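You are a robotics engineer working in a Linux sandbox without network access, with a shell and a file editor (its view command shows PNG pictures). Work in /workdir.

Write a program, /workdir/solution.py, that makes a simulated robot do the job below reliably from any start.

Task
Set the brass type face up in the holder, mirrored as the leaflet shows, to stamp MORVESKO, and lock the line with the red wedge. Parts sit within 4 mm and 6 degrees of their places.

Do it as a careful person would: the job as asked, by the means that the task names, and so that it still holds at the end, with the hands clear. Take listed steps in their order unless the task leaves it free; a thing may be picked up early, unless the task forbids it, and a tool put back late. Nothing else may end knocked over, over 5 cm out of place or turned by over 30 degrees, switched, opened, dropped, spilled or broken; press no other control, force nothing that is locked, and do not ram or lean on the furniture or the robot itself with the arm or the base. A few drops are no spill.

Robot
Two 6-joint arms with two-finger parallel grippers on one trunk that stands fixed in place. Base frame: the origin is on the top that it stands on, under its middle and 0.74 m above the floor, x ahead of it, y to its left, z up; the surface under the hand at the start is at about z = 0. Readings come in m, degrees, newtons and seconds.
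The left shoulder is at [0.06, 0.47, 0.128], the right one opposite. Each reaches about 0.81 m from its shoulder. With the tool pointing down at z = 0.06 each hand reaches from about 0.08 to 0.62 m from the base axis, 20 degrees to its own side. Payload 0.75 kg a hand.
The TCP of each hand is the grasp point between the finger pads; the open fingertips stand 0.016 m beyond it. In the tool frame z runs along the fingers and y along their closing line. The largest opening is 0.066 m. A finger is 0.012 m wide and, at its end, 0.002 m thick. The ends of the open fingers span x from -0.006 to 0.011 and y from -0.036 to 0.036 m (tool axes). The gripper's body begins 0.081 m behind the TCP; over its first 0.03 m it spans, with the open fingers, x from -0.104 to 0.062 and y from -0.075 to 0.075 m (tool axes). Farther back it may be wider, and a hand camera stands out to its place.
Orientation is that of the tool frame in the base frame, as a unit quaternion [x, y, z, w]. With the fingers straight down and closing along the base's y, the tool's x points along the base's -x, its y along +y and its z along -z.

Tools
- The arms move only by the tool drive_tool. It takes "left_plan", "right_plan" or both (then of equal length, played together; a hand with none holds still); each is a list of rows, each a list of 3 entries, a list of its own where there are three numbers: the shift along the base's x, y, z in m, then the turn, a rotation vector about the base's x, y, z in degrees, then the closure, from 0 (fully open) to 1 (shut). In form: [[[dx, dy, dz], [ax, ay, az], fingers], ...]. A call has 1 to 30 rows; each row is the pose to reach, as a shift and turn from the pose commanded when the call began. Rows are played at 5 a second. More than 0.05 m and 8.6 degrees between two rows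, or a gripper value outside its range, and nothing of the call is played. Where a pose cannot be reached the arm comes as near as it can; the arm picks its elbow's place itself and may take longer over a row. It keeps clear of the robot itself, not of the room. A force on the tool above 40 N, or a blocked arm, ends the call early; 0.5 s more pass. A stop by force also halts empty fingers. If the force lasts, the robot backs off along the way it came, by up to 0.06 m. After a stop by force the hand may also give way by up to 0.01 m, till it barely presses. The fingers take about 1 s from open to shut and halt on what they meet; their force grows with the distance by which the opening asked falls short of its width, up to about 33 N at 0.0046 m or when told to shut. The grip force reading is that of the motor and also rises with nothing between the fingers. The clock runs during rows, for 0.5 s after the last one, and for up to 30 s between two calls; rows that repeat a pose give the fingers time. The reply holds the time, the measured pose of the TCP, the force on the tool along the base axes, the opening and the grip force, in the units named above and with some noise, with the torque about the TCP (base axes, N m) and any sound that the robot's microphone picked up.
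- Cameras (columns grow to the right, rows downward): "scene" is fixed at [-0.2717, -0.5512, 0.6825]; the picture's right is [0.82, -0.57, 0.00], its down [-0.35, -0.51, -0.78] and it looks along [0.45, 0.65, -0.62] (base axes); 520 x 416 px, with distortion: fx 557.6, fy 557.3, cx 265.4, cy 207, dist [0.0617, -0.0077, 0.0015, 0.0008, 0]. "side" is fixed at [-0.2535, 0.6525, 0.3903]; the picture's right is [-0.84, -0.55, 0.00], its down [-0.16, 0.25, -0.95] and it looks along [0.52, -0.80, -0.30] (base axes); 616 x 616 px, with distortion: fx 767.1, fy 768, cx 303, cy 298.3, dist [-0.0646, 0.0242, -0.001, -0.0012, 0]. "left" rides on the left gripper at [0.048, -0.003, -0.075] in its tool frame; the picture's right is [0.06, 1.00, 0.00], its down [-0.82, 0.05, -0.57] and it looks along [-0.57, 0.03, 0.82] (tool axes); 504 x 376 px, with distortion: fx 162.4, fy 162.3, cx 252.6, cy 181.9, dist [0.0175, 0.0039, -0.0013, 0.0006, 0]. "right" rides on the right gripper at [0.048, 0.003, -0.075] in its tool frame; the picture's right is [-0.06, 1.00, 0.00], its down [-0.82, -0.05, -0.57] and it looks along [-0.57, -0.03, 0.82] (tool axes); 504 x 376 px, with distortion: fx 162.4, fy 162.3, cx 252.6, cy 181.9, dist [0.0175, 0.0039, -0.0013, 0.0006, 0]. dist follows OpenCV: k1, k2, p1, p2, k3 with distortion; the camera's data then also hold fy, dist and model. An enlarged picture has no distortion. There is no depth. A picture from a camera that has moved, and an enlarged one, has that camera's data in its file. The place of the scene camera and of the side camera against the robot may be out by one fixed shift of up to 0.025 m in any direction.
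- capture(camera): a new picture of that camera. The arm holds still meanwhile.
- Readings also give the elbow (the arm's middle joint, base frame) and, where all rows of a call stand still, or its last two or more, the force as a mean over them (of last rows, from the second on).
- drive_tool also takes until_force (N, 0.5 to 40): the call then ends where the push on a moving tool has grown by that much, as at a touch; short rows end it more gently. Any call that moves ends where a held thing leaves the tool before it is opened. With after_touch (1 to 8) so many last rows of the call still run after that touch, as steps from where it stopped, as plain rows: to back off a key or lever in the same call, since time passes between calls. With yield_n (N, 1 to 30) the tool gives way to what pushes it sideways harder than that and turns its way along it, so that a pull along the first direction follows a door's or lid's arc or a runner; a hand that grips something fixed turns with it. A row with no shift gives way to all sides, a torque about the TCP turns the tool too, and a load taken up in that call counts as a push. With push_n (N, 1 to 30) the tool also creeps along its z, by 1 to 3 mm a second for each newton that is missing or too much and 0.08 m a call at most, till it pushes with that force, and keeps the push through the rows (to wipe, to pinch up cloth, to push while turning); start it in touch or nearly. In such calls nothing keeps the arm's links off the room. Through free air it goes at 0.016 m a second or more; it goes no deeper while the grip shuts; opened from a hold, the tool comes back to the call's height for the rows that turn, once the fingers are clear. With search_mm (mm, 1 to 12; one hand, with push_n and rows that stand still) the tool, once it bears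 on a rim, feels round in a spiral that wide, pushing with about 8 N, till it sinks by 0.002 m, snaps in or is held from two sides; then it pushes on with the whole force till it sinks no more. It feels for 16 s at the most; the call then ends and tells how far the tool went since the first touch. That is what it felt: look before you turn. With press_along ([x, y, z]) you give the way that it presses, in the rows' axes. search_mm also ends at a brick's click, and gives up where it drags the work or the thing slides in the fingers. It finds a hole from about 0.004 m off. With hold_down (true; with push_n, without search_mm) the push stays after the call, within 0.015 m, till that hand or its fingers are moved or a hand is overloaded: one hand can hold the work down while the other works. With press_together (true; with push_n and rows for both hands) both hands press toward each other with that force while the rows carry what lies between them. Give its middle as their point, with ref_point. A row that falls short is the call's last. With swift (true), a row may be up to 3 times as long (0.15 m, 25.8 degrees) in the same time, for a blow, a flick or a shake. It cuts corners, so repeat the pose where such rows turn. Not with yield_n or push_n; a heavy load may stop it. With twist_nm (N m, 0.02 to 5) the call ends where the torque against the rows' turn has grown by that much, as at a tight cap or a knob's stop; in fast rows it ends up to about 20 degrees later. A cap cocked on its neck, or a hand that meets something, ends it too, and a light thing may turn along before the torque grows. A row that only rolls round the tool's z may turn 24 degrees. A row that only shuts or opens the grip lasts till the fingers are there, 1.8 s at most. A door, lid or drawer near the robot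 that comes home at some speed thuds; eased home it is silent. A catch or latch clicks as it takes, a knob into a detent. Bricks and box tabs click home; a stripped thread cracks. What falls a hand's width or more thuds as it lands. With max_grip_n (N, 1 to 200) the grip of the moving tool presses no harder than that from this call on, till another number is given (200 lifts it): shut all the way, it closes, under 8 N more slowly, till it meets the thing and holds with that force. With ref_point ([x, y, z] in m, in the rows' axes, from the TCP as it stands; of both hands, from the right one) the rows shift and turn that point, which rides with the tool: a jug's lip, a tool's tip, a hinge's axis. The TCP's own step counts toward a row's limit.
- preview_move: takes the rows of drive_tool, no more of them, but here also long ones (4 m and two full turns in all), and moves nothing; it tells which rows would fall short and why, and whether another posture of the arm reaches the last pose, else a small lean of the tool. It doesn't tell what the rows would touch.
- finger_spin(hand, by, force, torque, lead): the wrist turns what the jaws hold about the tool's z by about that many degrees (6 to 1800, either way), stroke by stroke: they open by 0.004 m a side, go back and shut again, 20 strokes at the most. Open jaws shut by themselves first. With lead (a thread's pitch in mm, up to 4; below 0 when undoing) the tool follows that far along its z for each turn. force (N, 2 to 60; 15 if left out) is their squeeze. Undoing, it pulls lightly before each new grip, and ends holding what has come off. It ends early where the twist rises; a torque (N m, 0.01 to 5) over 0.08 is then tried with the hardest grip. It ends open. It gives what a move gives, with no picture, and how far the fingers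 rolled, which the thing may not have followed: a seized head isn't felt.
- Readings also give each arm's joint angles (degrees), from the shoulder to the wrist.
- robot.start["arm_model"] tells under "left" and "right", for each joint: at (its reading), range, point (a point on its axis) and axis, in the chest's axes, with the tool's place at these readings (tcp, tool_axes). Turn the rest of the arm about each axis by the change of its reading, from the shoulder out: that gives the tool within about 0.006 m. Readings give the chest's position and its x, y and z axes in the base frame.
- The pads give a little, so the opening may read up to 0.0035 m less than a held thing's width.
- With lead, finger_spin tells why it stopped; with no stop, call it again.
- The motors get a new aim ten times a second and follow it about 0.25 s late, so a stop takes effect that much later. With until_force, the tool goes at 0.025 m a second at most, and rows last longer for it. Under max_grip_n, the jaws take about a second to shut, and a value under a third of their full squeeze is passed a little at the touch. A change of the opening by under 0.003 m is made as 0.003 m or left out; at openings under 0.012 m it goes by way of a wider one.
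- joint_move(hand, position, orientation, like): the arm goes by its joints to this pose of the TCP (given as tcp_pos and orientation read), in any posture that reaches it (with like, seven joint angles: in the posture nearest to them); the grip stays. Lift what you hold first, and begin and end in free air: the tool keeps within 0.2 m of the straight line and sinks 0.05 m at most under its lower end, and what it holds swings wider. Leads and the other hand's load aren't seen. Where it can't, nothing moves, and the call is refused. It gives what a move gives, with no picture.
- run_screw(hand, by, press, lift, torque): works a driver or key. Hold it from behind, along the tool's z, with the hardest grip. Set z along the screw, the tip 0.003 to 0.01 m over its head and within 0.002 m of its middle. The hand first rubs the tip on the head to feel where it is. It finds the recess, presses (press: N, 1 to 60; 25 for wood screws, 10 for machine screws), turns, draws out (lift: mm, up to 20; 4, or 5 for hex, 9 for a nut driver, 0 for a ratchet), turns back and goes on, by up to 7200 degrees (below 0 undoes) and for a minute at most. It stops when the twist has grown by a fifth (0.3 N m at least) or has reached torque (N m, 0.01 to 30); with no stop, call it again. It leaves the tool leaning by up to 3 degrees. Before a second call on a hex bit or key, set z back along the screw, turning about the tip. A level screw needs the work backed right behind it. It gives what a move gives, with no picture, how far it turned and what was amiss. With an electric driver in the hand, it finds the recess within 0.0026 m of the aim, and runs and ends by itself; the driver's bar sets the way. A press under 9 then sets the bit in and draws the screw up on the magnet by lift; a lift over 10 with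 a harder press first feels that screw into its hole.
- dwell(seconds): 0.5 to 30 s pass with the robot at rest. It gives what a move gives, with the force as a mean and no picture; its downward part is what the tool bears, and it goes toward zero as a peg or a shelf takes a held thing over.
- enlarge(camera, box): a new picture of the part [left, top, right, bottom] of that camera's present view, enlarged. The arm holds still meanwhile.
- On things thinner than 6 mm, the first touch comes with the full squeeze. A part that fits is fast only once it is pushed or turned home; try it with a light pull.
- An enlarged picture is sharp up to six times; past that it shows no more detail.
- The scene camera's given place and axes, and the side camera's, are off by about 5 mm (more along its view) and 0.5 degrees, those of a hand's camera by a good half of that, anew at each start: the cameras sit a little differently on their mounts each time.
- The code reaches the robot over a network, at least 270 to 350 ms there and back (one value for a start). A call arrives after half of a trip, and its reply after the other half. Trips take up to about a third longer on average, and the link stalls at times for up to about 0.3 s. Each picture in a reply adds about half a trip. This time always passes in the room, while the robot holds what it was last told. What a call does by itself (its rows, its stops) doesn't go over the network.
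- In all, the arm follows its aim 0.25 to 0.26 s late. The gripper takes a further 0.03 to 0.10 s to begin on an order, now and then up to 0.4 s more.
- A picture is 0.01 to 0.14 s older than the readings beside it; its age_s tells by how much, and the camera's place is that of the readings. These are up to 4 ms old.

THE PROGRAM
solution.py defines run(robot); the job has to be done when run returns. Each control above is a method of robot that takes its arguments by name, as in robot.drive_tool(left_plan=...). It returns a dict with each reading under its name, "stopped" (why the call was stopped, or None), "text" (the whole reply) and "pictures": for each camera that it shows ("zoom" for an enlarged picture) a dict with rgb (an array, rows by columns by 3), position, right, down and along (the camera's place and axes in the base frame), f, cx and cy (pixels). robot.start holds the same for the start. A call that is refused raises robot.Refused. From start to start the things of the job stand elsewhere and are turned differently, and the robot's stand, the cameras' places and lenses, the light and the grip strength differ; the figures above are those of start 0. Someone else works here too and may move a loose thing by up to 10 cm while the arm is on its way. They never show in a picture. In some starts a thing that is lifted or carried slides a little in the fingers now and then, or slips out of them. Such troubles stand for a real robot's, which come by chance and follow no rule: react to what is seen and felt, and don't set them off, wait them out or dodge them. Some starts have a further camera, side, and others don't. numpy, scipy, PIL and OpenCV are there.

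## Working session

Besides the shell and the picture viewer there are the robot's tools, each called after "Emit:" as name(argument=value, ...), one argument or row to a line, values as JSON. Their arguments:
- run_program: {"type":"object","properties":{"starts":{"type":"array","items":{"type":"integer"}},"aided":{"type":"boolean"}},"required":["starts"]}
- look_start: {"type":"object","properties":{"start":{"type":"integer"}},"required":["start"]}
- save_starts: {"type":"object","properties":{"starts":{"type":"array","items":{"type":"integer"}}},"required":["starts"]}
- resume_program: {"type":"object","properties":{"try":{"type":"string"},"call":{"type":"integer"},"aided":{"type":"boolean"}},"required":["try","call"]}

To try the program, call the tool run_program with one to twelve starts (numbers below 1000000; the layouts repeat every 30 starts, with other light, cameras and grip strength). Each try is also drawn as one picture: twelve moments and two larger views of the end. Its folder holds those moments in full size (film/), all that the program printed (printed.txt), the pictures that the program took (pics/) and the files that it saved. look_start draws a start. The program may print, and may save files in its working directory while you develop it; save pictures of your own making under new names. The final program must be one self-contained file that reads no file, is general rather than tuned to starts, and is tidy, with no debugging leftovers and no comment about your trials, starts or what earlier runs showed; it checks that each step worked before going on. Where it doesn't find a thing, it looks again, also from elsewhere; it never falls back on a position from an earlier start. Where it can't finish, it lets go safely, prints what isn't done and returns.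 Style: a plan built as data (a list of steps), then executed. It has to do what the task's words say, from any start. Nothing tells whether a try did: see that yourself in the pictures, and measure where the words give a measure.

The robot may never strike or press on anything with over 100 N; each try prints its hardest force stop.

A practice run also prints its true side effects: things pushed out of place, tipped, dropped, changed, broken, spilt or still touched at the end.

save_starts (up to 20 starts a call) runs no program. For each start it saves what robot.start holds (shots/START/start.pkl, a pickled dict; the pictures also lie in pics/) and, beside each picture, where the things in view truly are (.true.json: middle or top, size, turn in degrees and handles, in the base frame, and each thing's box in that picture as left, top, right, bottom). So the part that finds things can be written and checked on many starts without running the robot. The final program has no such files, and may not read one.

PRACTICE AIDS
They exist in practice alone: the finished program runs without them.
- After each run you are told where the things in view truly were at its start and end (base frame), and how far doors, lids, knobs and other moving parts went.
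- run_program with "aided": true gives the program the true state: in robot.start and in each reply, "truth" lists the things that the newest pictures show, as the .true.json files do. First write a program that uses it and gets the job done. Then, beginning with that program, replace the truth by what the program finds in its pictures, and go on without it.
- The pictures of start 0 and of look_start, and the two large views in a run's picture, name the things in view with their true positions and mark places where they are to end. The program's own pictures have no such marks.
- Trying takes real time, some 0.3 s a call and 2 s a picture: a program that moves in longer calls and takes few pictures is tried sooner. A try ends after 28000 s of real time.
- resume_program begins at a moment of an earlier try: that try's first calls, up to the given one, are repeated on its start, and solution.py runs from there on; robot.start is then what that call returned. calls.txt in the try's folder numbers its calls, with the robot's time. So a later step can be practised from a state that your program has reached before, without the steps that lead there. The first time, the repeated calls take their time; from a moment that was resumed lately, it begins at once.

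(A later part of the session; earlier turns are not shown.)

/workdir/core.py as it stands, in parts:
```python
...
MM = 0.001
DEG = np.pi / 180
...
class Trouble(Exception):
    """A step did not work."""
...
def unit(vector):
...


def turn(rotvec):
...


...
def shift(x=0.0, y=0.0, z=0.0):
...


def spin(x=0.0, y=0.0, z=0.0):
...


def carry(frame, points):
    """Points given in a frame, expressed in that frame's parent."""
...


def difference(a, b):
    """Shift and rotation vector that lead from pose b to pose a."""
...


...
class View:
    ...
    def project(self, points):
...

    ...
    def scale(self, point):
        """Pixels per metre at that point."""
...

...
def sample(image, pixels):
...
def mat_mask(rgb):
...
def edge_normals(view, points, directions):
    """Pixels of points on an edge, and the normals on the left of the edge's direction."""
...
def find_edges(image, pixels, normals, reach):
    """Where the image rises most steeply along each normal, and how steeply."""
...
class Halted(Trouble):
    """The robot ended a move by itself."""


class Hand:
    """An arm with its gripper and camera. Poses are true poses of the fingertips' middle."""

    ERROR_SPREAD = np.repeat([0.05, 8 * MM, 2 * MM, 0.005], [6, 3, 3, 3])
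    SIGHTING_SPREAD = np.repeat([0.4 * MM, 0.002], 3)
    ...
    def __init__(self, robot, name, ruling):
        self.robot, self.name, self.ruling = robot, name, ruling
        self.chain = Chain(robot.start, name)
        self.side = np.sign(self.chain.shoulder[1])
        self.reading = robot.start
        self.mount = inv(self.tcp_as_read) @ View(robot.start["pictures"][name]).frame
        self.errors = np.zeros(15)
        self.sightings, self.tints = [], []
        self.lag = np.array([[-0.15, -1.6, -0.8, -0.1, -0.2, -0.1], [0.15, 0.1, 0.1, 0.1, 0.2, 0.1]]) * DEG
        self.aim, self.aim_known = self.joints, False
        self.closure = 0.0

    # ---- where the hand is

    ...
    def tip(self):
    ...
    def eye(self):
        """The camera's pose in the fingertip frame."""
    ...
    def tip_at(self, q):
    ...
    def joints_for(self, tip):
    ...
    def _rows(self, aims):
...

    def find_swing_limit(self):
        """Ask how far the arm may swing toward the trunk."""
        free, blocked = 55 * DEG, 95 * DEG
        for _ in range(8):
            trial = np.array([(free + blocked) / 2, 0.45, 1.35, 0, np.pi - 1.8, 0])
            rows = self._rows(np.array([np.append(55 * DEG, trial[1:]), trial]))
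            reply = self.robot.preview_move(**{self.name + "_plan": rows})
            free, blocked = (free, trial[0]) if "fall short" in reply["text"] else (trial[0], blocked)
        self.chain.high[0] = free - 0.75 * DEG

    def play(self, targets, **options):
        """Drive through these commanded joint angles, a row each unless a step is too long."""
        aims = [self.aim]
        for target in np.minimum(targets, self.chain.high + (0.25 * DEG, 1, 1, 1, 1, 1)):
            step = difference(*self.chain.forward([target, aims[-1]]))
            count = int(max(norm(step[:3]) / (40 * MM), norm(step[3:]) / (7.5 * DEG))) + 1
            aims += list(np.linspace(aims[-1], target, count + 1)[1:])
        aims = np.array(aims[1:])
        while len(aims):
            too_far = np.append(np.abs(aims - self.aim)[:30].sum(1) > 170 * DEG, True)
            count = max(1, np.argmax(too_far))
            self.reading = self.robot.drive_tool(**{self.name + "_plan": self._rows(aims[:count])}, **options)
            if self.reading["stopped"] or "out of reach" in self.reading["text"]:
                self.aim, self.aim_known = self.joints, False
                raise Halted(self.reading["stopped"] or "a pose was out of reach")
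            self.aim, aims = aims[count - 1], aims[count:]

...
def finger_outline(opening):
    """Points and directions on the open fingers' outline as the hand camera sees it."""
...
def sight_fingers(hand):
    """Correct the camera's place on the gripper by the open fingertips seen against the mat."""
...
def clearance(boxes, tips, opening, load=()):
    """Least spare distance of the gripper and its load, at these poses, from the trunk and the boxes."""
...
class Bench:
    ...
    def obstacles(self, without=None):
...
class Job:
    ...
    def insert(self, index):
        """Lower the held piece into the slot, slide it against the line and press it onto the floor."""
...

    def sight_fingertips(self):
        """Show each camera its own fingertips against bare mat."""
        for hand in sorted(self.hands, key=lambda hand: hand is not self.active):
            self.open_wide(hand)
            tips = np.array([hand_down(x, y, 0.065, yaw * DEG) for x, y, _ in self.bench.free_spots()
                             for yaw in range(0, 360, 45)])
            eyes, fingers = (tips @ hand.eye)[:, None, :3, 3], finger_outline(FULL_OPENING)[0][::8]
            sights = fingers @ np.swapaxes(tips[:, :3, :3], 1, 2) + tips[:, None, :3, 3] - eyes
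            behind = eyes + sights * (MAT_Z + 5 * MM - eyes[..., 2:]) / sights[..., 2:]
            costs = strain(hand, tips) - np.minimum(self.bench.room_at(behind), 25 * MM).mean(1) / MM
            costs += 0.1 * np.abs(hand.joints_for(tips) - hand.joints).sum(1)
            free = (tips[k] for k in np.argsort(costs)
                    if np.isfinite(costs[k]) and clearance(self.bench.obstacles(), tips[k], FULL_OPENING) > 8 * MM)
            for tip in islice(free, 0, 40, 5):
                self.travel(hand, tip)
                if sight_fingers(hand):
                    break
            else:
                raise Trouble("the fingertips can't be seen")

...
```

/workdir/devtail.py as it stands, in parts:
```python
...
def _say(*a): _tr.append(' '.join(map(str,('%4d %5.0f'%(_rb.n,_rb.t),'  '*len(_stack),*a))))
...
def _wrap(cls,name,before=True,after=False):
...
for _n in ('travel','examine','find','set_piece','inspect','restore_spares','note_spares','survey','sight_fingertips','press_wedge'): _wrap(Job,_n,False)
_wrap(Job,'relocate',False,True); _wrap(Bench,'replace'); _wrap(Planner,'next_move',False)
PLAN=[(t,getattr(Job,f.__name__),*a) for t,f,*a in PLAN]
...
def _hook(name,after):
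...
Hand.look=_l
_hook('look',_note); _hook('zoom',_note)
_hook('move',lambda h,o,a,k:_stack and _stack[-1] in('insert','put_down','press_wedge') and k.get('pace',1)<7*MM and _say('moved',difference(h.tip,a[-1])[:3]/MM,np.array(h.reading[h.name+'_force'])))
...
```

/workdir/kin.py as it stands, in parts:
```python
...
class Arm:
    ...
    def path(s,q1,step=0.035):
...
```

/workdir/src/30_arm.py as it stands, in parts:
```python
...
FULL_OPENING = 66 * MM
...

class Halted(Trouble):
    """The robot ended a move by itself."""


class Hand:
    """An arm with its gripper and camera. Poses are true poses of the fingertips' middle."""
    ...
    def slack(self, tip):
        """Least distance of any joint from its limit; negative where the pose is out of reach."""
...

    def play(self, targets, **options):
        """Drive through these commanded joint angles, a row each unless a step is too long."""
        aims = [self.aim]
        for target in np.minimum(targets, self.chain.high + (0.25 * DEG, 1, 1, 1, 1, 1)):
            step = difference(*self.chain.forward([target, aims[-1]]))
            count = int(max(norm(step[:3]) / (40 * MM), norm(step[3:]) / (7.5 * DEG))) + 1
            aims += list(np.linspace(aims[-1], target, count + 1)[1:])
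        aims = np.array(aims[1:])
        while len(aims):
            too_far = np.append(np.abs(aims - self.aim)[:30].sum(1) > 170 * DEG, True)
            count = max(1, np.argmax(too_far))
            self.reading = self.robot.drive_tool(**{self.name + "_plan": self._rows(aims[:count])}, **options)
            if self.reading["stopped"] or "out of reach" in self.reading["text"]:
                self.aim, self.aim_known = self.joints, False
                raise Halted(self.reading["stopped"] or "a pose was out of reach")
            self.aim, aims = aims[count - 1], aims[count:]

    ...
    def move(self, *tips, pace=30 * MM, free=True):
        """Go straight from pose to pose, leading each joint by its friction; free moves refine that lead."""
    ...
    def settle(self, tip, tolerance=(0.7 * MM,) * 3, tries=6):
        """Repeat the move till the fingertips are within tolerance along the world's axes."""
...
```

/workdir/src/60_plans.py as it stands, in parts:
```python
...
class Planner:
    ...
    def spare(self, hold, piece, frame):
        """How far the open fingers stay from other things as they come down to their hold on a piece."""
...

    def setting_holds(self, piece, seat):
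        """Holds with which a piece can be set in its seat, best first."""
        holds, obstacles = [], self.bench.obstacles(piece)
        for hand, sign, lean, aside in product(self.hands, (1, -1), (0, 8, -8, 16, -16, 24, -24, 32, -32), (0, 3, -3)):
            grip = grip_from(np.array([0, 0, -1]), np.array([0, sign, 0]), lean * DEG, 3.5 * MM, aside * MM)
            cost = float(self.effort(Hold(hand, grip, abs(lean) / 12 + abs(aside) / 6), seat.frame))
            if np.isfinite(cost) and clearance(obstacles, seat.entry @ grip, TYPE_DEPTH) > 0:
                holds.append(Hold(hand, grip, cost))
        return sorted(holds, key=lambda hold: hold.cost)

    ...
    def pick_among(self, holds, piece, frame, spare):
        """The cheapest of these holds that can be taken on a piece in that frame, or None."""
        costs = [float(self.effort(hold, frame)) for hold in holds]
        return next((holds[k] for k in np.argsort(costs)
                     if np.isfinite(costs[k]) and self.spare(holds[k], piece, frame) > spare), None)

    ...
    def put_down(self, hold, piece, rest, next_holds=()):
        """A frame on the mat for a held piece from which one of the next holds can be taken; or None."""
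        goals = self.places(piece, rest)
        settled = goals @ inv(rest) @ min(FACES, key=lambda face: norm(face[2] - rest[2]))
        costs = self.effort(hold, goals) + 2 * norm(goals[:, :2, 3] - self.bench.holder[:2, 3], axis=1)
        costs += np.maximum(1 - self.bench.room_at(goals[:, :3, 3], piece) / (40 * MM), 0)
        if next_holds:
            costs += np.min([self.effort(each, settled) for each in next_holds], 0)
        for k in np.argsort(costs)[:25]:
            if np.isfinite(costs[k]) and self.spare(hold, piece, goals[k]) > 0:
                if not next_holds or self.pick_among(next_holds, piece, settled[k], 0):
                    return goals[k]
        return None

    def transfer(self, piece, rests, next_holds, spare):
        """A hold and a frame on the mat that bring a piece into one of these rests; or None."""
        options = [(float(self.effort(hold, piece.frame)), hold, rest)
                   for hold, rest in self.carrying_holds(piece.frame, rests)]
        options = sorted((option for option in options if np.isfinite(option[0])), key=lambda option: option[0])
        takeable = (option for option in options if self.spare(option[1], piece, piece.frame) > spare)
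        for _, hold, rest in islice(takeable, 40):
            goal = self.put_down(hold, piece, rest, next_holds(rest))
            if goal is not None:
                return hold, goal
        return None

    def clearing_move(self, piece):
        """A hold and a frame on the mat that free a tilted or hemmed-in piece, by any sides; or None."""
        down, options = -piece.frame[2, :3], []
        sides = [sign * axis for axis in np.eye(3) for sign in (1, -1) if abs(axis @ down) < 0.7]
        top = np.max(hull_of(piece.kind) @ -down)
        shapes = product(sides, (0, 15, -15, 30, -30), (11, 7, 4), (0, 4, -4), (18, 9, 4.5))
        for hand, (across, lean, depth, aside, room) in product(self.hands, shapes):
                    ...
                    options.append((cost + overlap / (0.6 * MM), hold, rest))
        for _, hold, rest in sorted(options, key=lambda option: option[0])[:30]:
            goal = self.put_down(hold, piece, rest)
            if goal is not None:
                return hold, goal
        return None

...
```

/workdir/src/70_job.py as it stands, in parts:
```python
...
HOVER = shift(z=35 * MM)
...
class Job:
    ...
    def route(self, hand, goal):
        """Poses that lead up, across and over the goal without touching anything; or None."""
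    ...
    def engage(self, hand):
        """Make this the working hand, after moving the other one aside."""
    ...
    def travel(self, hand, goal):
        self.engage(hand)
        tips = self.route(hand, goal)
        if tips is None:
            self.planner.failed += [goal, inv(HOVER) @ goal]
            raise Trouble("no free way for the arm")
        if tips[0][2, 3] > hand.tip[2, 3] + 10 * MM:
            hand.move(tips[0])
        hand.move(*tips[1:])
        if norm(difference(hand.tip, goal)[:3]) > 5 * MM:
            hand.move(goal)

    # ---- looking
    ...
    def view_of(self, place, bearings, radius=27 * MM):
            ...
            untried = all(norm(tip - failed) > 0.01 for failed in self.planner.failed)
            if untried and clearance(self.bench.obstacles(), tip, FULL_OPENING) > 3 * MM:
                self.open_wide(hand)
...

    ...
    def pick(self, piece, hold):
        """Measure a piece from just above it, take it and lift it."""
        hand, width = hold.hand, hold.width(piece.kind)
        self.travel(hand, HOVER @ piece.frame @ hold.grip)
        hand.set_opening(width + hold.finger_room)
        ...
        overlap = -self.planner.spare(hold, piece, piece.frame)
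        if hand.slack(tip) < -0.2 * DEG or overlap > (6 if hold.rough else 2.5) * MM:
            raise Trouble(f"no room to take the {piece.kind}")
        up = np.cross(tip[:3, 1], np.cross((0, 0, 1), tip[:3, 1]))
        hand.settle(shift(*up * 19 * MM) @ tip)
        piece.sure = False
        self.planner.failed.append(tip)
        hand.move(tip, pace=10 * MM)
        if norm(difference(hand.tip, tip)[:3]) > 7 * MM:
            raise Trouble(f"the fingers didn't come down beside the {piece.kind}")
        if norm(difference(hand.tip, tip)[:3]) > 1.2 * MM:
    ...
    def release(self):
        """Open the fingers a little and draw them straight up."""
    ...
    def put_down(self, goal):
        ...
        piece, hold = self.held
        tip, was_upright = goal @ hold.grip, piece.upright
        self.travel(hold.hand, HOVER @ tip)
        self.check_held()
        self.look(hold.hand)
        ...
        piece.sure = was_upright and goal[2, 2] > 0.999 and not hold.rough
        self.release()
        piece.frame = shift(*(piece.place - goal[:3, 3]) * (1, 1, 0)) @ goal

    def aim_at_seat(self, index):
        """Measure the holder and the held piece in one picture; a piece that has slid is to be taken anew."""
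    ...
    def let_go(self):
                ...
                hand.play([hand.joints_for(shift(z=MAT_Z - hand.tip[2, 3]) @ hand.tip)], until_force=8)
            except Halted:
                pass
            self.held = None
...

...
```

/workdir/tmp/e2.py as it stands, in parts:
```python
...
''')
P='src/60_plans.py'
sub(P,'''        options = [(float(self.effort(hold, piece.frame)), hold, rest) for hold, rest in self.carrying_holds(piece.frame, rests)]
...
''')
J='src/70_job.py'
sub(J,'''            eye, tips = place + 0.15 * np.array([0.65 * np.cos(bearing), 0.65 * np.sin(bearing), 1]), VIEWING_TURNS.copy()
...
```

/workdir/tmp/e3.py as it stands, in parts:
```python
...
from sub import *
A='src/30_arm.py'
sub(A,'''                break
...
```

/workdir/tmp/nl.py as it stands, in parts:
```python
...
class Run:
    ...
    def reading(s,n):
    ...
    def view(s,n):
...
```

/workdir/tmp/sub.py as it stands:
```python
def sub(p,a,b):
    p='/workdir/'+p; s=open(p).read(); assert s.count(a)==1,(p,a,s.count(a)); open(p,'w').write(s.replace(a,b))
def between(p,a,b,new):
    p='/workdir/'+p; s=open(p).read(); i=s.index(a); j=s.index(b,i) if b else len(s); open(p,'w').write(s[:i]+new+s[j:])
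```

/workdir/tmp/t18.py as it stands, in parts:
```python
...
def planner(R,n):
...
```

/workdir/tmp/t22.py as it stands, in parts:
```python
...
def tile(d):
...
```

View /workdir/tmp/m1.png

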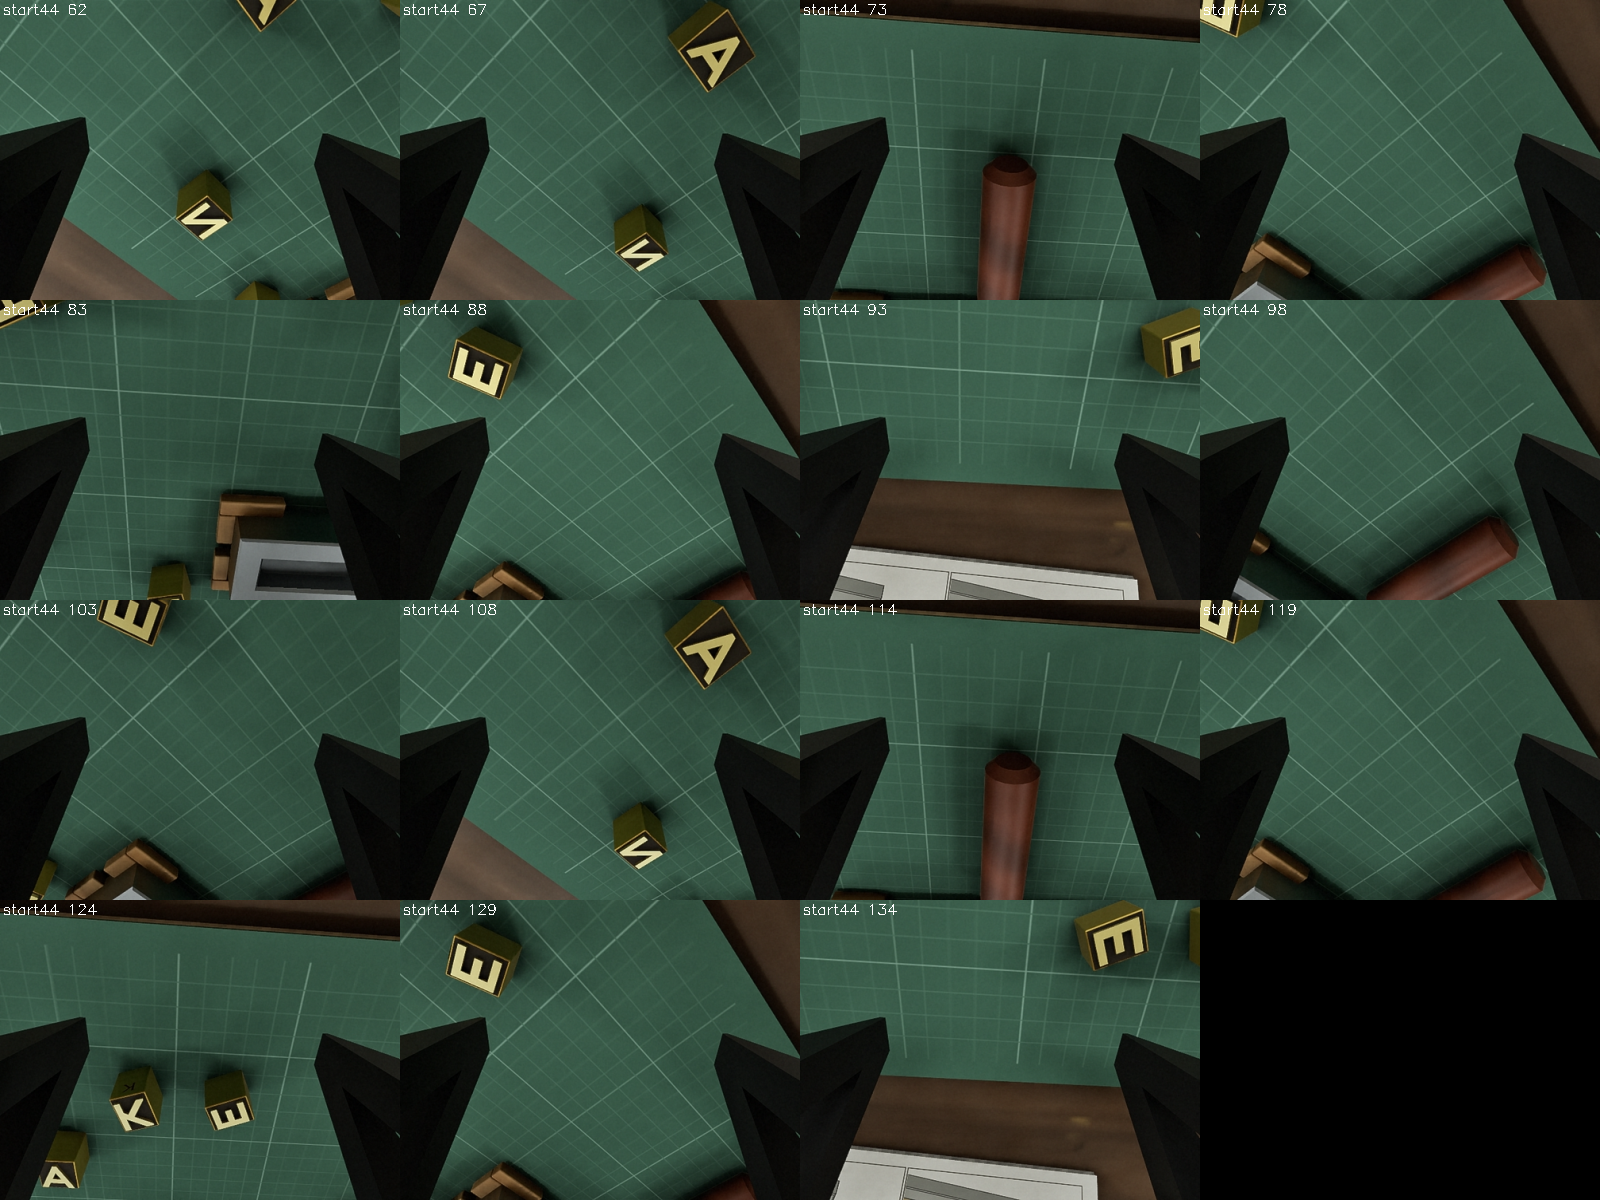

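```bash
cd /workdir/tmp; cat > t28.py <<'E'
from nl import *
def fingers(view,eye,opening,dof):
    view.frame, on_mat = eye, mat_mask(view.rgb)
    image = cv2.GaussianBlur(view.rgb[..., 1].astype(np.float32), (0, 0), 1.0)
    image = np.minimum(image / np.median(image[on_mat]), 0.8)
    points, directions = finger_outline(opening)
    _, normals = edge_normals(view, points, directions)
    trials = np.array(list(product(np.arange(-7, 8) * MM, repeat=3)))
    pixels = view.project(points - trials[:, None])
    offset = trials[np.argmax((sample(image, pixels + 4 * normals) - sample(image, pixels - 4 * normals)).sum(1))]
    x=np.r_[offset/MM,0,0,0][:dof]
    def moved(x):
        x=np.r_[x,0,0,0]
        return carry(spin(*x[3:6]*DEG),points)-x[:3]*MM
    for reach in (6, 4, 3, 2):
        pixels, normals = edge_normals(view, moved(x), directions)
        edges, rise = find_edges(image, pixels, normals, reach)
        clear = rise > 0.04
        fit = least_squares(lambda x: np.r_[((view.project(moved(x)) - edges) * normals).sum(1)[clear]], x, loss="cauchy", f_scale=0.5)
        x = fit.x
    return clear.mean(),np.mean(np.abs(fit.fun)<1),np.mean(np.abs(fit.fun)<2),x,view.scale(np.zeros(3))*MM,fit.fun
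for name in ['017_start44','014_start15','016_start18','017_start45','017_start46']:
    R=Run(name); k=0
    for n,note in R.views.items():
        if R.calls[n][2]=='enlarge' and note[8] and note[8][-1]=='sight_fingertips':
            k+=1
            if 3<k<15 and name=='017_start44': continue
            v=R.view(n)
            a=fingers(v,note[5],note[7],3); b=fingers(v,note[5],note[7],6)
            print(name,n,note[2],'open %.1f'%(note[7]/MM),np.round(a[:3],2),a[3],'| 6dof',np.round(b[:3],2),b[3],'px/mm %.1f'%a[4])
            if k==1: print(np.round(a[5][::3],1))
E
python t28.py
```

```text
017_start44 54 right open 65.9 [1. 1. 1.] [-1.49 -1.29 -1.7 ] | 6dof [1. 1. 1.] [-1.35 -1.27 -1.66  0.03 -0.8  -0.08] px/mm 4.6
[ 1.   0.6  0.2  0.3  0.1 -0.2  0.1  0.1  0.1 -0.1  0.  -0.1  0.1 -0.2 -0.8 -0.4 -0.3 -0.   0.1  0.1 -0.1  0.   0.  -0.  -0.3  0.1  0.1]
017_start44 62 left open 65.9 [1.   0.68 0.85] [ 1.68 -0.85 -3.73] | 6dof [1. 1. 1.] [ 1.65 -0.95 -4.16 -0.52 -0.21  0.17] px/mm 4.6
017_start44 67 left open 65.9 [1.   0.68 0.89] [ 1.67 -0.85 -3.78] | 6dof [1. 1. 1.] [ 1.64 -0.97 -4.2  -0.46 -0.15  0.22] px/mm 4.6
017_start44 129 left open 65.9 [1.   0.68 0.9 ] [ 1.57 -0.85 -4.68] | 6dof [1. 1. 1.] [ 1.66 -0.98 -4.21 -0.39 -0.22  0.26] px/mm 4.6
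017_start44 134 left open 65.9 [1.   0.69 0.8 ] [ 1.77 -0.9  -3.91] | 6dof [1. 1. 1.] [ 1.7  -1.04 -4.29 -0.3  -0.28  0.36] px/mm 4.6
017_start44 139 left open 65.9 [1.   0.71 0.86] [ 1.71 -0.91 -3.88] | 6dof [1. 1. 1.] [ 1.65 -1.05 -4.19 -0.15 -0.4   0.4 ] px/mm 4.6
017_start44 146 right open 65.9 [1. 1. 1.] [ 0.03  0.02 -0.04] | 6dof [1. 1. 1.] [ 0.15  0.05 -0.01  0.09 -0.74 -0.07] px/mm 4.6
014_start15 54 right open 66.0 [1.   0.66 0.99] [-1.51  0.64  6.93] | 6dof [1.   0.99 1.  ] [-1.35  0.51  7.14 -0.11 -0.66  0.3 ] px/mm 4.6
[ 0.   0.  -0.3 -0.6 -0.6 -2.5 -0.3 -0.4 -0.8  0.   0.2 -0.   0.1  0.4  1.5  1.8  1.3  1.4  2.   1.2  1.1  0.8  0.2 -0.2 -0.1 -0.2 -0.3]
014_start15 59 right open 66.0 [1.   0.68 0.85] [-1.54  0.62  6.94] | 6dof [1.   0.98 1.  ] [-1.4   0.49  7.21 -0.17 -0.44  0.31] px/mm 4.6
014_start15 64 right open 66.0 [1.   0.68 0.84] [-1.51  0.61  6.86] | 6dof [1.   0.99 1.  ] [-1.36  0.41  7.15  0.17 -0.43  0.48] px/mm 4.6
014_start15 69 right open 66.0 [1.   0.64 0.82] [-1.54  0.61  6.87] | 6dof [1.   0.99 1.  ] [-1.38  0.4   7.15  0.17 -0.49  0.52] px/mm 4.6
014_start15 74 right open 66.0 [0.99 0.71 0.91] [-1.39  0.6   7.49] | 6dof [1.   0.99 1.  ] [-1.37  0.39  7.11  0.21 -0.46  0.53] px/mm 4.6
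014_start15 81 left open 66.0 [1.   0.85 1.  ] [-0.81 -0.92  3.16] | 6dof [1. 1. 1.] [-0.84 -1.06  3.15  0.51 -0.33  0.45] px/mm 4.6
016_start18 54 right open 66.0 [1. 1. 1.] [ 0.64  0.22 -1.47] | 6dof [1. 1. 1.] [ 0.74  0.27 -1.43 -0.23 -0.61 -0.16] px/mm 4.6
[ 0.6  0.2  0.5 -0.2 -0.4 -0.4  0.4  0.3 -0.1 -0.2 -0.3  0.1 -0.1  0.1 -0.5 -0.4 -0.1 -0.3  0.   0.   0.1 -0.1 -0.1 -0.3 -0.3 -0.1 -0.2]
016_start18 61 left open 66.0 [1.   0.64 0.8 ] [-0.7   3.26  0.57] | 6dof [1.   0.99 1.  ] [-0.51  3.39  1.01  0.43 -0.8  -0.27] px/mm 4.6
016_start18 66 left open 66.0 [1.   0.62 0.9 ] [-0.49  3.22  1.16] | 6dof [1. 1. 1.] [-0.41  3.32  0.91  0.57 -1.02 -0.17] px/mm 4.6
016_start18 72 left open 66.0 [1.   0.65 1.  ] [-0.68  3.22  0.76] | 6dof [1.   0.99 1.  ] [-0.52  3.31  1.06  0.59 -0.74 -0.13] px/mm 4.6
016_start18 77 left open 66.0 [1.   0.64 0.92] [-0.6   3.22  1.41] | 6dof [1.   0.99 1.  ] [-0.54  3.29  1.05  0.79 -0.68 -0.04] px/mm 4.6
016_start18 83 left open 66.0 [1.   0.74 0.98] [-0.59  3.17  1.17] | 6dof [1. 1. 1.] [-0.47  3.21  1.01  0.81 -0.92  0.06] px/mm 4.6
017_start45 54 right open 66.0 [1. 1. 1.] [ 1.24 -0.59  1.06] | 6dof [1. 1. 1.] [ 1.34 -0.58  1.08 -0.3  -0.65 -0.03] px/mm 4.6
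[ 0.1  0.  -0.1 -0.2 -0.6 -0.9 -0.3 -0.3 -0.3 -0.  -0.1  0.2  0.   0.2  0.   0.1  0.1  0.1  0.6  0.3  0.5  0.4 -0.   0.  -0.3 -0.2 -0.4]
017_start45 62 left open 66.0 [1.   0.98 1.  ] [ 5.2   2.7  -2.94] | 6dof [1. 1. 1.] [ 5.33  2.53 -2.91  0.62 -0.91  0.56] px/mm 4.6
017_start46 54 right open 66.0 [1. 1. 1.] [-1.2  -0.98 -0.06] | 6dof [1. 1. 1.] [-1.11 -0.95 -0.04 -0.1  -0.56 -0.12] px/mm 4.6
[ 0.7  0.5  0.2  0.  -0.3 -0.5  0.1  0.2 -0.1 -0.2  0.1 -0.1  0.4  0.  -0.7 -0.2  0.  -0.3  0.   0.1 -0.5  0.   0.1 -0.1  0.2 -0.   0. ]
017_start46 61 left open 66.0 [1.   0.95 0.99] [-2.38 -1.03  5.12] | 6dof [1.   0.99 1.  ] [-2.32 -1.    5.11  0.09 -0.43 -0.09] px/mm 4.6
```

```bash
cd /workdir; cat > tmp/e4.py <<'E'
import sys; sys.path.insert(0,'/workdir/tmp')
from sub import *
A='src/30_arm.py'
sub(A,'''    offset = trials[np.argmax((sample(image, pixels + 4 * normals) - sample(image, pixels - 4 * normals)).sum(1))]
    for reach in (6, 4, 3, 2):
        pixels, normals = edge_normals(view, points - offset, directions)
        edges, rise = find_edges(image, pixels, normals, reach)
        clear = rise > 0.04
        if clear.mean() < 0.6:
            return False
        fit = least_squares(lambda mm: ((view.project(points - mm * MM) - edges) * normals).sum(1)[clear],
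                            offset / MM, loss="cauchy", f_scale=0.5)
        offset = fit.x * MM
    if np.mean(np.abs(fit.fun) < 1.0) < 0.7:
        return False
    hand.mount = shift(*offset) @ hand.mount
''','''    contrasts = (sample(image, pixels + 4 * normals) - sample(image, pixels - 4 * normals)).sum(1)
    errors = np.append(trials[contrasts.argmax()] / MM, 0)

    def outline(x):
        """The fingers for a camera that is off by x[:3] millimetres and rolled by x[3] degrees."""
        return points @ turn(x[3] * DEG * unit(hand.eye[:3, 3])) - x[:3] * MM

    for reach in (6, 4, 3, 2):
        pixels, normals = edge_normals(view, outline(errors), directions)
        edges, rise = find_edges(image, pixels, normals, reach)
        clear = rise > 0.04
        if clear.mean() < 0.6:
            return False
        fit = least_squares(lambda x: ((view.project(outline(x)) - edges) * normals).sum(1)[clear],
                            errors, loss="cauchy", f_scale=0.5)
        errors = fit.x
    if np.mean(np.abs(fit.fun) < 1.0) < 0.7:
        return False
    hand.mount = shift(*errors[:3] * MM) @ hand.mount
''')
sub(A,'''    """The robot ended a move by itself."""

''','''    """The robot ended a move by itself."""


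class OutOfReach(Halted):
    """The arm came only near the pose that was asked for."""

''')
sub(A,'''                raise Halted(self.reading["stopped"] or "a pose was out of reach")
''','''                raise Halted(self.reading["stopped"]) if self.reading["stopped"] else OutOfReach("a pose is out of reach")
''')
sub(A,'''            if self.reading["stopped"] or "out of reach" in self.reading["text"]:
                self.aim, self.aim_known = self.joints, False
                raise Halted(self.reading["stopped"]) if self.reading["stopped"] else OutOfReach("a pose is out of reach")
''','''            stopped = self.reading["stopped"]
            if stopped or "out of reach" in self.reading["text"]:
                self.aim, self.aim_known = self.joints, False
                raise Halted(stopped) if stopped else OutOfReach("a pose is out of reach")
''')
sub(A,'''    def find_swing_limit(self):
        """Ask how far the arm may swing toward the trunk."""
        free, blocked = 55 * DEG, 95 * DEG
        for _ in range(8):
            trial = np.array([(free + blocked) / 2, 0.45, 1.35, 0, np.pi - 1.8, 0])
            rows = self._rows(np.array([np.append(55 * DEG, trial[1:]), trial]))
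            reply = self.robot.preview_move(**{self.name + "_plan": rows})
            free, blocked = (free, trial[0]) if "fall short" in reply["text"] else (trial[0], blocked)
        self.chain.high[0] = free - 0.75 * DEG
''','''    def _preview(self, aims):
        """What the robot has to say about these commanded joint angles, without moving."""
        return self.robot.preview_move(**{self.name + "_plan": self._rows(np.array(aims))})["text"]

    def find_swing_limit(self):
        """Ask how far the arm may swing toward the trunk."""
        free, blocked = 55 * DEG, 95 * DEG
        for _ in range(8):
            trial = np.array([(free + blocked) / 2, 0.45, 1.35, 0, np.pi - 1.8, 0])
            short = "fall short" in self._preview([np.append(55 * DEG, trial[1:]), trial])
            free, blocked = (free, trial[0]) if short else (trial[0], blocked)
        self.chain.high[0] = free - 0.75 * DEG

    def clears_base(self, tip):
        """Whether the gripper keeps clear of its own arm's base in this pose; near that, the robot is asked."""
        inward = self.chain.shoulder - (0, 0, 0.1) - carry(tip, (0, 0, -0.08))
        if not 0.14 < norm(inward) < 0.25:
            return norm(inward) > 0.2
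        key = tuple(np.round(tip[:3].ravel() / np.tile((0.04, 0.04, 0.04, 3 * MM), 3)))
        if key not in self.previewed:
            above, goal = self.joints_for(shift(*-unit(inward) * 0.06) @ tip), self.joints_for(shift(*inward / 50) @ tip)
            self.previewed[key] = "robot's body" not in self._preview([*np.linspace(self.aim, above, 16)[1:], goal])
        return self.previewed[key]
''')
sub(A,'''        self.closure = 0.0

''','''        self.closure, self.previewed = 0.0, {}

''')
E
python tmp/e4.py; ./build.sh; cat > tmp/t29.py <<'E'
from nl import *
import core
class H:
    def __init__(s,R,n):
        note=R.views[n]; s.v=R.view(n); s.eye=note[5]; s.opening=note[7]; s.mount=np.eye(4); s.sightings=[(0,0)]
    def look(s): return s.v
    def zoom(s,*a): return s.v
    def learn(s,*a): pass
ls=core.least_squares; last=[None]
def spy(*a,**k): last[0]=ls(*a,**k); return last[0]
core.least_squares=spy
out=[]
for d in sorted(glob.glob('/workdir/runs/01[3-7]_*')):
    R=Run(os.path.basename(d))
    for n,note in R.views.items():
        if R.calls[n][2]=='enlarge' and note[8] and note[8][-1]=='sight_fingertips':
            h=H(R,n); ok=sight_fingers(h); out.append((np.mean(np.abs(last[0].fun)<1),ok,*last[0].x))
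out=np.array(out); print(len(out)); print(out[np.argsort(out[:,0])[:8]]); print(np.abs(out[:,2:]).max(0),out[:,2:].std(0))
E
cd tmp; python t29.py
```

```text
137
[[ 0.92  1.    1.74 -0.63 -0.57 -0.12]
 [ 0.94  1.   -3.09 -1.38 -0.77 -0.22]
 [ 0.96  1.   -0.85  3.59  3.21 -0.12]
 [ 0.96  1.   -0.84  3.59  3.18 -0.11]
 [ 0.96  1.   -5.82 -1.41  5.9  -0.17]
 [ 0.97  1.   -0.13 -3.5   1.5  -0.41]
 [ 0.97  1.   -3.13 -1.66  4.21 -0.03]
 [ 0.97  1.    2.13  0.52  1.16  0.4 ]]
[5.82 3.59 7.19 0.45] [2.18 1.64 2.99 0.25]
```

```bash
cd /workdir; cat > tmp/e5.py <<'E'
import sys; sys.path.insert(0,'/workdir/tmp')
from sub import *
A='src/30_arm.py'
sub(A,'np.arange(-7, 8) * MM, repeat=3','np.arange(-10, 11) * MM, repeat=3')
s=open('/workdir/'+A).read()
a=s.index('    def clears_base(self, tip):'); b=s.index('    def play(self')
s=s[:a]+'''    def clears_base(self, tip):
        """Whether the gripper keeps clear of its own arm's base in this pose; near the base, the robot is asked."""
        outward = carry(tip, (0, 0, -80 * MM)) - (self.chain.shoulder - (0, 0, 0.1))
        if norm(outward) > 0.25:
            return True
        key = tuple(np.round(tip[:3] / (0.04, 0.04, 0.04, 3 * MM)).ravel())
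        if key not in self.previewed:
            outside, inside = (self.joints_for(shift(*unit(outward) * way) @ tip) for way in (60 * MM, -4 * MM))
            aims = [*np.linspace(self.aim, outside, 16)[1:], inside]
            self.previewed[key] = "robot's body" not in self._preview(aims)
        return self.previewed[key]

'''+s[b:]
open('/workdir/'+A,'w').write(s)
P='src/60_plans.py'
sub(P,'''    def setting_holds(self, piece, seat):''','''    def fits(self, hold, piece, frame, spare):
        """Whether a hold leaves that much to spare, and the arm can take it."""
        return self.spare(hold, piece, frame) > spare and hold.hand.clears_base(frame @ hold.grip)

    def setting_holds(self, piece, seat):''')
sub(P,"if np.isfinite(costs[k]) and self.spare(holds[k], piece, frame) > spare), None)","if np.isfinite(costs[k]) and self.fits(holds[k], piece, frame, spare)), None)")
sub(P,"if np.isfinite(costs[k]) and self.spare(hold, piece, goals[k]) > 0:","if np.isfinite(costs[k]) and self.fits(hold, piece, goals[k], 0):")
sub(P,"if self.spare(option[1], piece, piece.frame) > spare)","if self.fits(option[1], piece, piece.frame, spare))")
sub(P,'''        for _, hold, rest in sorted(options, key=lambda option: option[0])[:30]:
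            goal = self.put_down(hold, piece, rest)
''','''        options.sort(key=lambda option: option[0])
        takeable = (option for option in options if option[1].hand.clears_base(piece.frame @ option[1].grip))
        for _, hold, rest in islice(takeable, 30):
            goal = self.put_down(hold, piece, rest)
''')
J='src/70_job.py'
sub(J,'''        self.engage(hand)
        tips = self.route(hand, goal)
        if tips is None:
            self.planner.failed += [goal, inv(HOVER) @ goal]
            raise Trouble("no free way for the arm")
        if tips[0][2, 3] > hand.tip[2, 3] + 10 * MM:
            hand.move(tips[0])
        hand.move(*tips[1:])
        if norm(difference(hand.tip, goal)[:3]) > 5 * MM:
            hand.move(goal)
''','''        """Go through free air to a pose, or to the travel height over it; one that isn't reached is remembered."""
        self.engage(hand)
        tips = self.route(hand, goal)
        try:
            if tips is None:
                raise OutOfReach("there is no free way for the arm")
            if tips[0][2, 3] > hand.tip[2, 3] + 10 * MM:
                hand.move(tips[0])
            hand.move(*tips[1:])
            if norm(difference(hand.tip, goal)[:3]) > 5 * MM:
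                hand.move(goal)
        except OutOfReach:
            self.planner.failed += [goal, inv(HOVER) @ goal]
            raise
''')
sub(J,'''        """Go through free air to a pose, or to the travel height over it; one that isn't reached is remembered."""''','''        """Go through free air to a pose; one that can't be reached is remembered."""''')
sub(A,'''    """The arm came only near the pose that was asked for."""''','''    """The arm can't get to the pose that was asked for."""''')
sub(A,'class OutOfReach(Halted):','class OutOfReach(Trouble):')
sub(J,'''            except Halted:
''','''            except Trouble:
''')
sub(A,'''class Halted(Trouble):
    """The robot ended a move by itself."""


''','')
sub(A,'raise Halted(stopped) if stopped','raise Trouble(stopped) if stopped')
sub(J,"if untried and clearance(self.bench.obstacles(), tip, FULL_OPENING) > 3 * MM:","if untried and clearance(self.bench.obstacles(), tip, FULL_OPENING) > 3 * MM and hand.clears_base(tip):")
sub(J,'''        hand.settle(shift(*up * 19 * MM) @ tip)
        piece.sure = False
        self.planner.failed.append(tip)
''','''        self.planner.failed.append(tip)
        hand.settle(shift(*up * 19 * MM) @ tip)
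        piece.sure = False
''')
sub(J,'''        if hand.slack(tip) < -0.2 * DEG or overlap > (6 if hold.rough else 2.5) * MM:
            raise''','''        if hand.slack(tip) < -0.2 * DEG or overlap > (6 if hold.rough else 2.5) * MM:
            raise''')
E
python tmp/e5.py; grep -n Halted src/*.py devtail.py; ./build.sh; awk 'length>120{print FILENAME":"FNR": "length}' src/*.py; cd tmp; python t29.py; sed -n '/Done: set the E/,/pick unread/p' ../runs/017_start49/trace.txt | head; grep -n "unread" ../runs/017_start49/trace.txt | head -12 | cut -c1-150; sed -n 1,3p ../runs/017_start49/calls.txt | cut -c1-200; sed -n 300,303p ../runs/017_start49/calls.txt | cut -c1-200
```

```text
137
[[ 0.92  1.    1.74 -0.63 -0.57 -0.12]
 [ 0.94  1.   -3.09 -1.38 -0.77 -0.22]
 [ 0.96  1.   -0.85  3.59  3.21 -0.12]
 [ 0.96  1.   -0.84  3.59  3.18 -0.11]
 [ 0.96  1.   -5.82 -1.41  5.9  -0.17]
 [ 0.97  1.   -0.13 -3.5   1.5  -0.41]
 [ 0.97  1.   -3.13 -1.66  4.21 -0.03]
 [ 0.97  1.    2.13  0.52  1.16  0.4 ]]
[5.82 3.59 7.19 0.45] [2.18 1.64 2.99 0.25]
 302   474  Done: set the E
 327   516    pick unread[ 219.2 -387.6    9.5] y172 z[-1.2 -9.9 -0.1] right g[0.  0.3 0. ]
14:  66    97      replace unread?[383.7 124.   22. ] y0 E[381.9 124.1  22.5] y-23
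15:  70   101      replace unread?[283.8  86.1  22. ] y0 O[284.2  86.7  22.5] y55
16:  74   106      replace unread?[291.7 215.3  22. ] y0 A[292.  215.8  22.5] y-90
17:  77   108      replace unread?[339.7 214.4  22. ] y0 M[340.  214.9  22.5] y14
18:  80   111      replace unread?[221.2 274.1  22. ] y0 O[222.1 273.4  22.5] y86
19:  84   116      replace unread?[221.2 163.4  22. ] y0 N[221.8 163.8  22.5] y89
20:  87   119      replace unread?[389.   10.5  22. ] y0 K[387.5  11.7  22.5] y107
21:  91   125      replace unread?[ 388.2 -155.1   22. ] y0 R[ 387.8 -153.2   22.5] y90
22:  96   131      replace unread?[ 220.9 -169.7   22. ] y0 T[ 221.5 -168.    22.5] y-89
23: 104   150      replace unread?[ 163.9 -205.    22. ] y0 V[ 163.9 -205.8   22.5] y92
25: 122   179      replace unread?[ 219.4 -387.    11.7] y0 unread[ 219.2 -387.6    9.5] y172 z[-1.2 -9.9 -0.1]
98: 327   516    pick unread[ 219.2 -387.6    9.5] y172 z[-1.2 -9.9 -0.1] right g[0.  0.3 0. ]
1 1.9 s joint_move
2 2.3 s preview_move
3 2.6 s preview_move
300 474.5 s drive_tool
301 474.8 s capture
302 475.3 s enlarge
303 476.7 s drive_tool
```

```bash
cd /workdir; cat > tmp/e6.py <<'E'
import sys; sys.path.insert(0,'/workdir/tmp')
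from sub import *
J='src/70_job.py'
sub(J,'''        self.planner.failed.append(tip)
        hand.settle(shift(*up * 19 * MM) @ tip)
''','''        hand.settle(shift(*up * 19 * MM) @ tip)
''')
sub(J,'''        """Measure a piece from just above it, take it and lift it."""
        hand, width = hold.hand, hold.width(piece.kind)
''','''        """Measure a piece from just above it, take it and lift it; the pose counts as failed till it has worked."""
        hand, width = hold.hand, hold.width(piece.kind)
        self.planner.failed.append(piece.frame @ hold.grip)
''')
sub(J,'''        tip, was_upright = goal @ hold.grip, piece.upright
''','''        tip, was_upright = goal @ hold.grip, piece.upright
        self.planner.failed.append(tip)
''')
sub(J,'''        self.release()
        piece.frame = shift(*(piece.place - goal[:3, 3]) * (1, 1, 0)) @ goal
''','''        self.release()
        self.planner.failed.pop()
        piece.frame = shift(*(piece.place - goal[:3, 3]) * (1, 1, 0)) @ goal
''')
sub('devtail.py',"_wrap(Job,'relocate',False,True);","""def _pv(h,o,a,k):
    if _job.bench.holder is not None: _say('preview',h.name,h.tip_at(a[0][-1])[:3,3]/MM,o[:150])
_wrap(Job,'relocate',False,True);""")
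sub('devtail.py',"_hook('look',_note);","_hook('_preview',_pv); _hook('look',_note);")
E
python tmp/e6.py; ./build.sh; awk 'length>120{print FILENAME":"FNR": "length}' src/*.py
```

```text
(no output)
```

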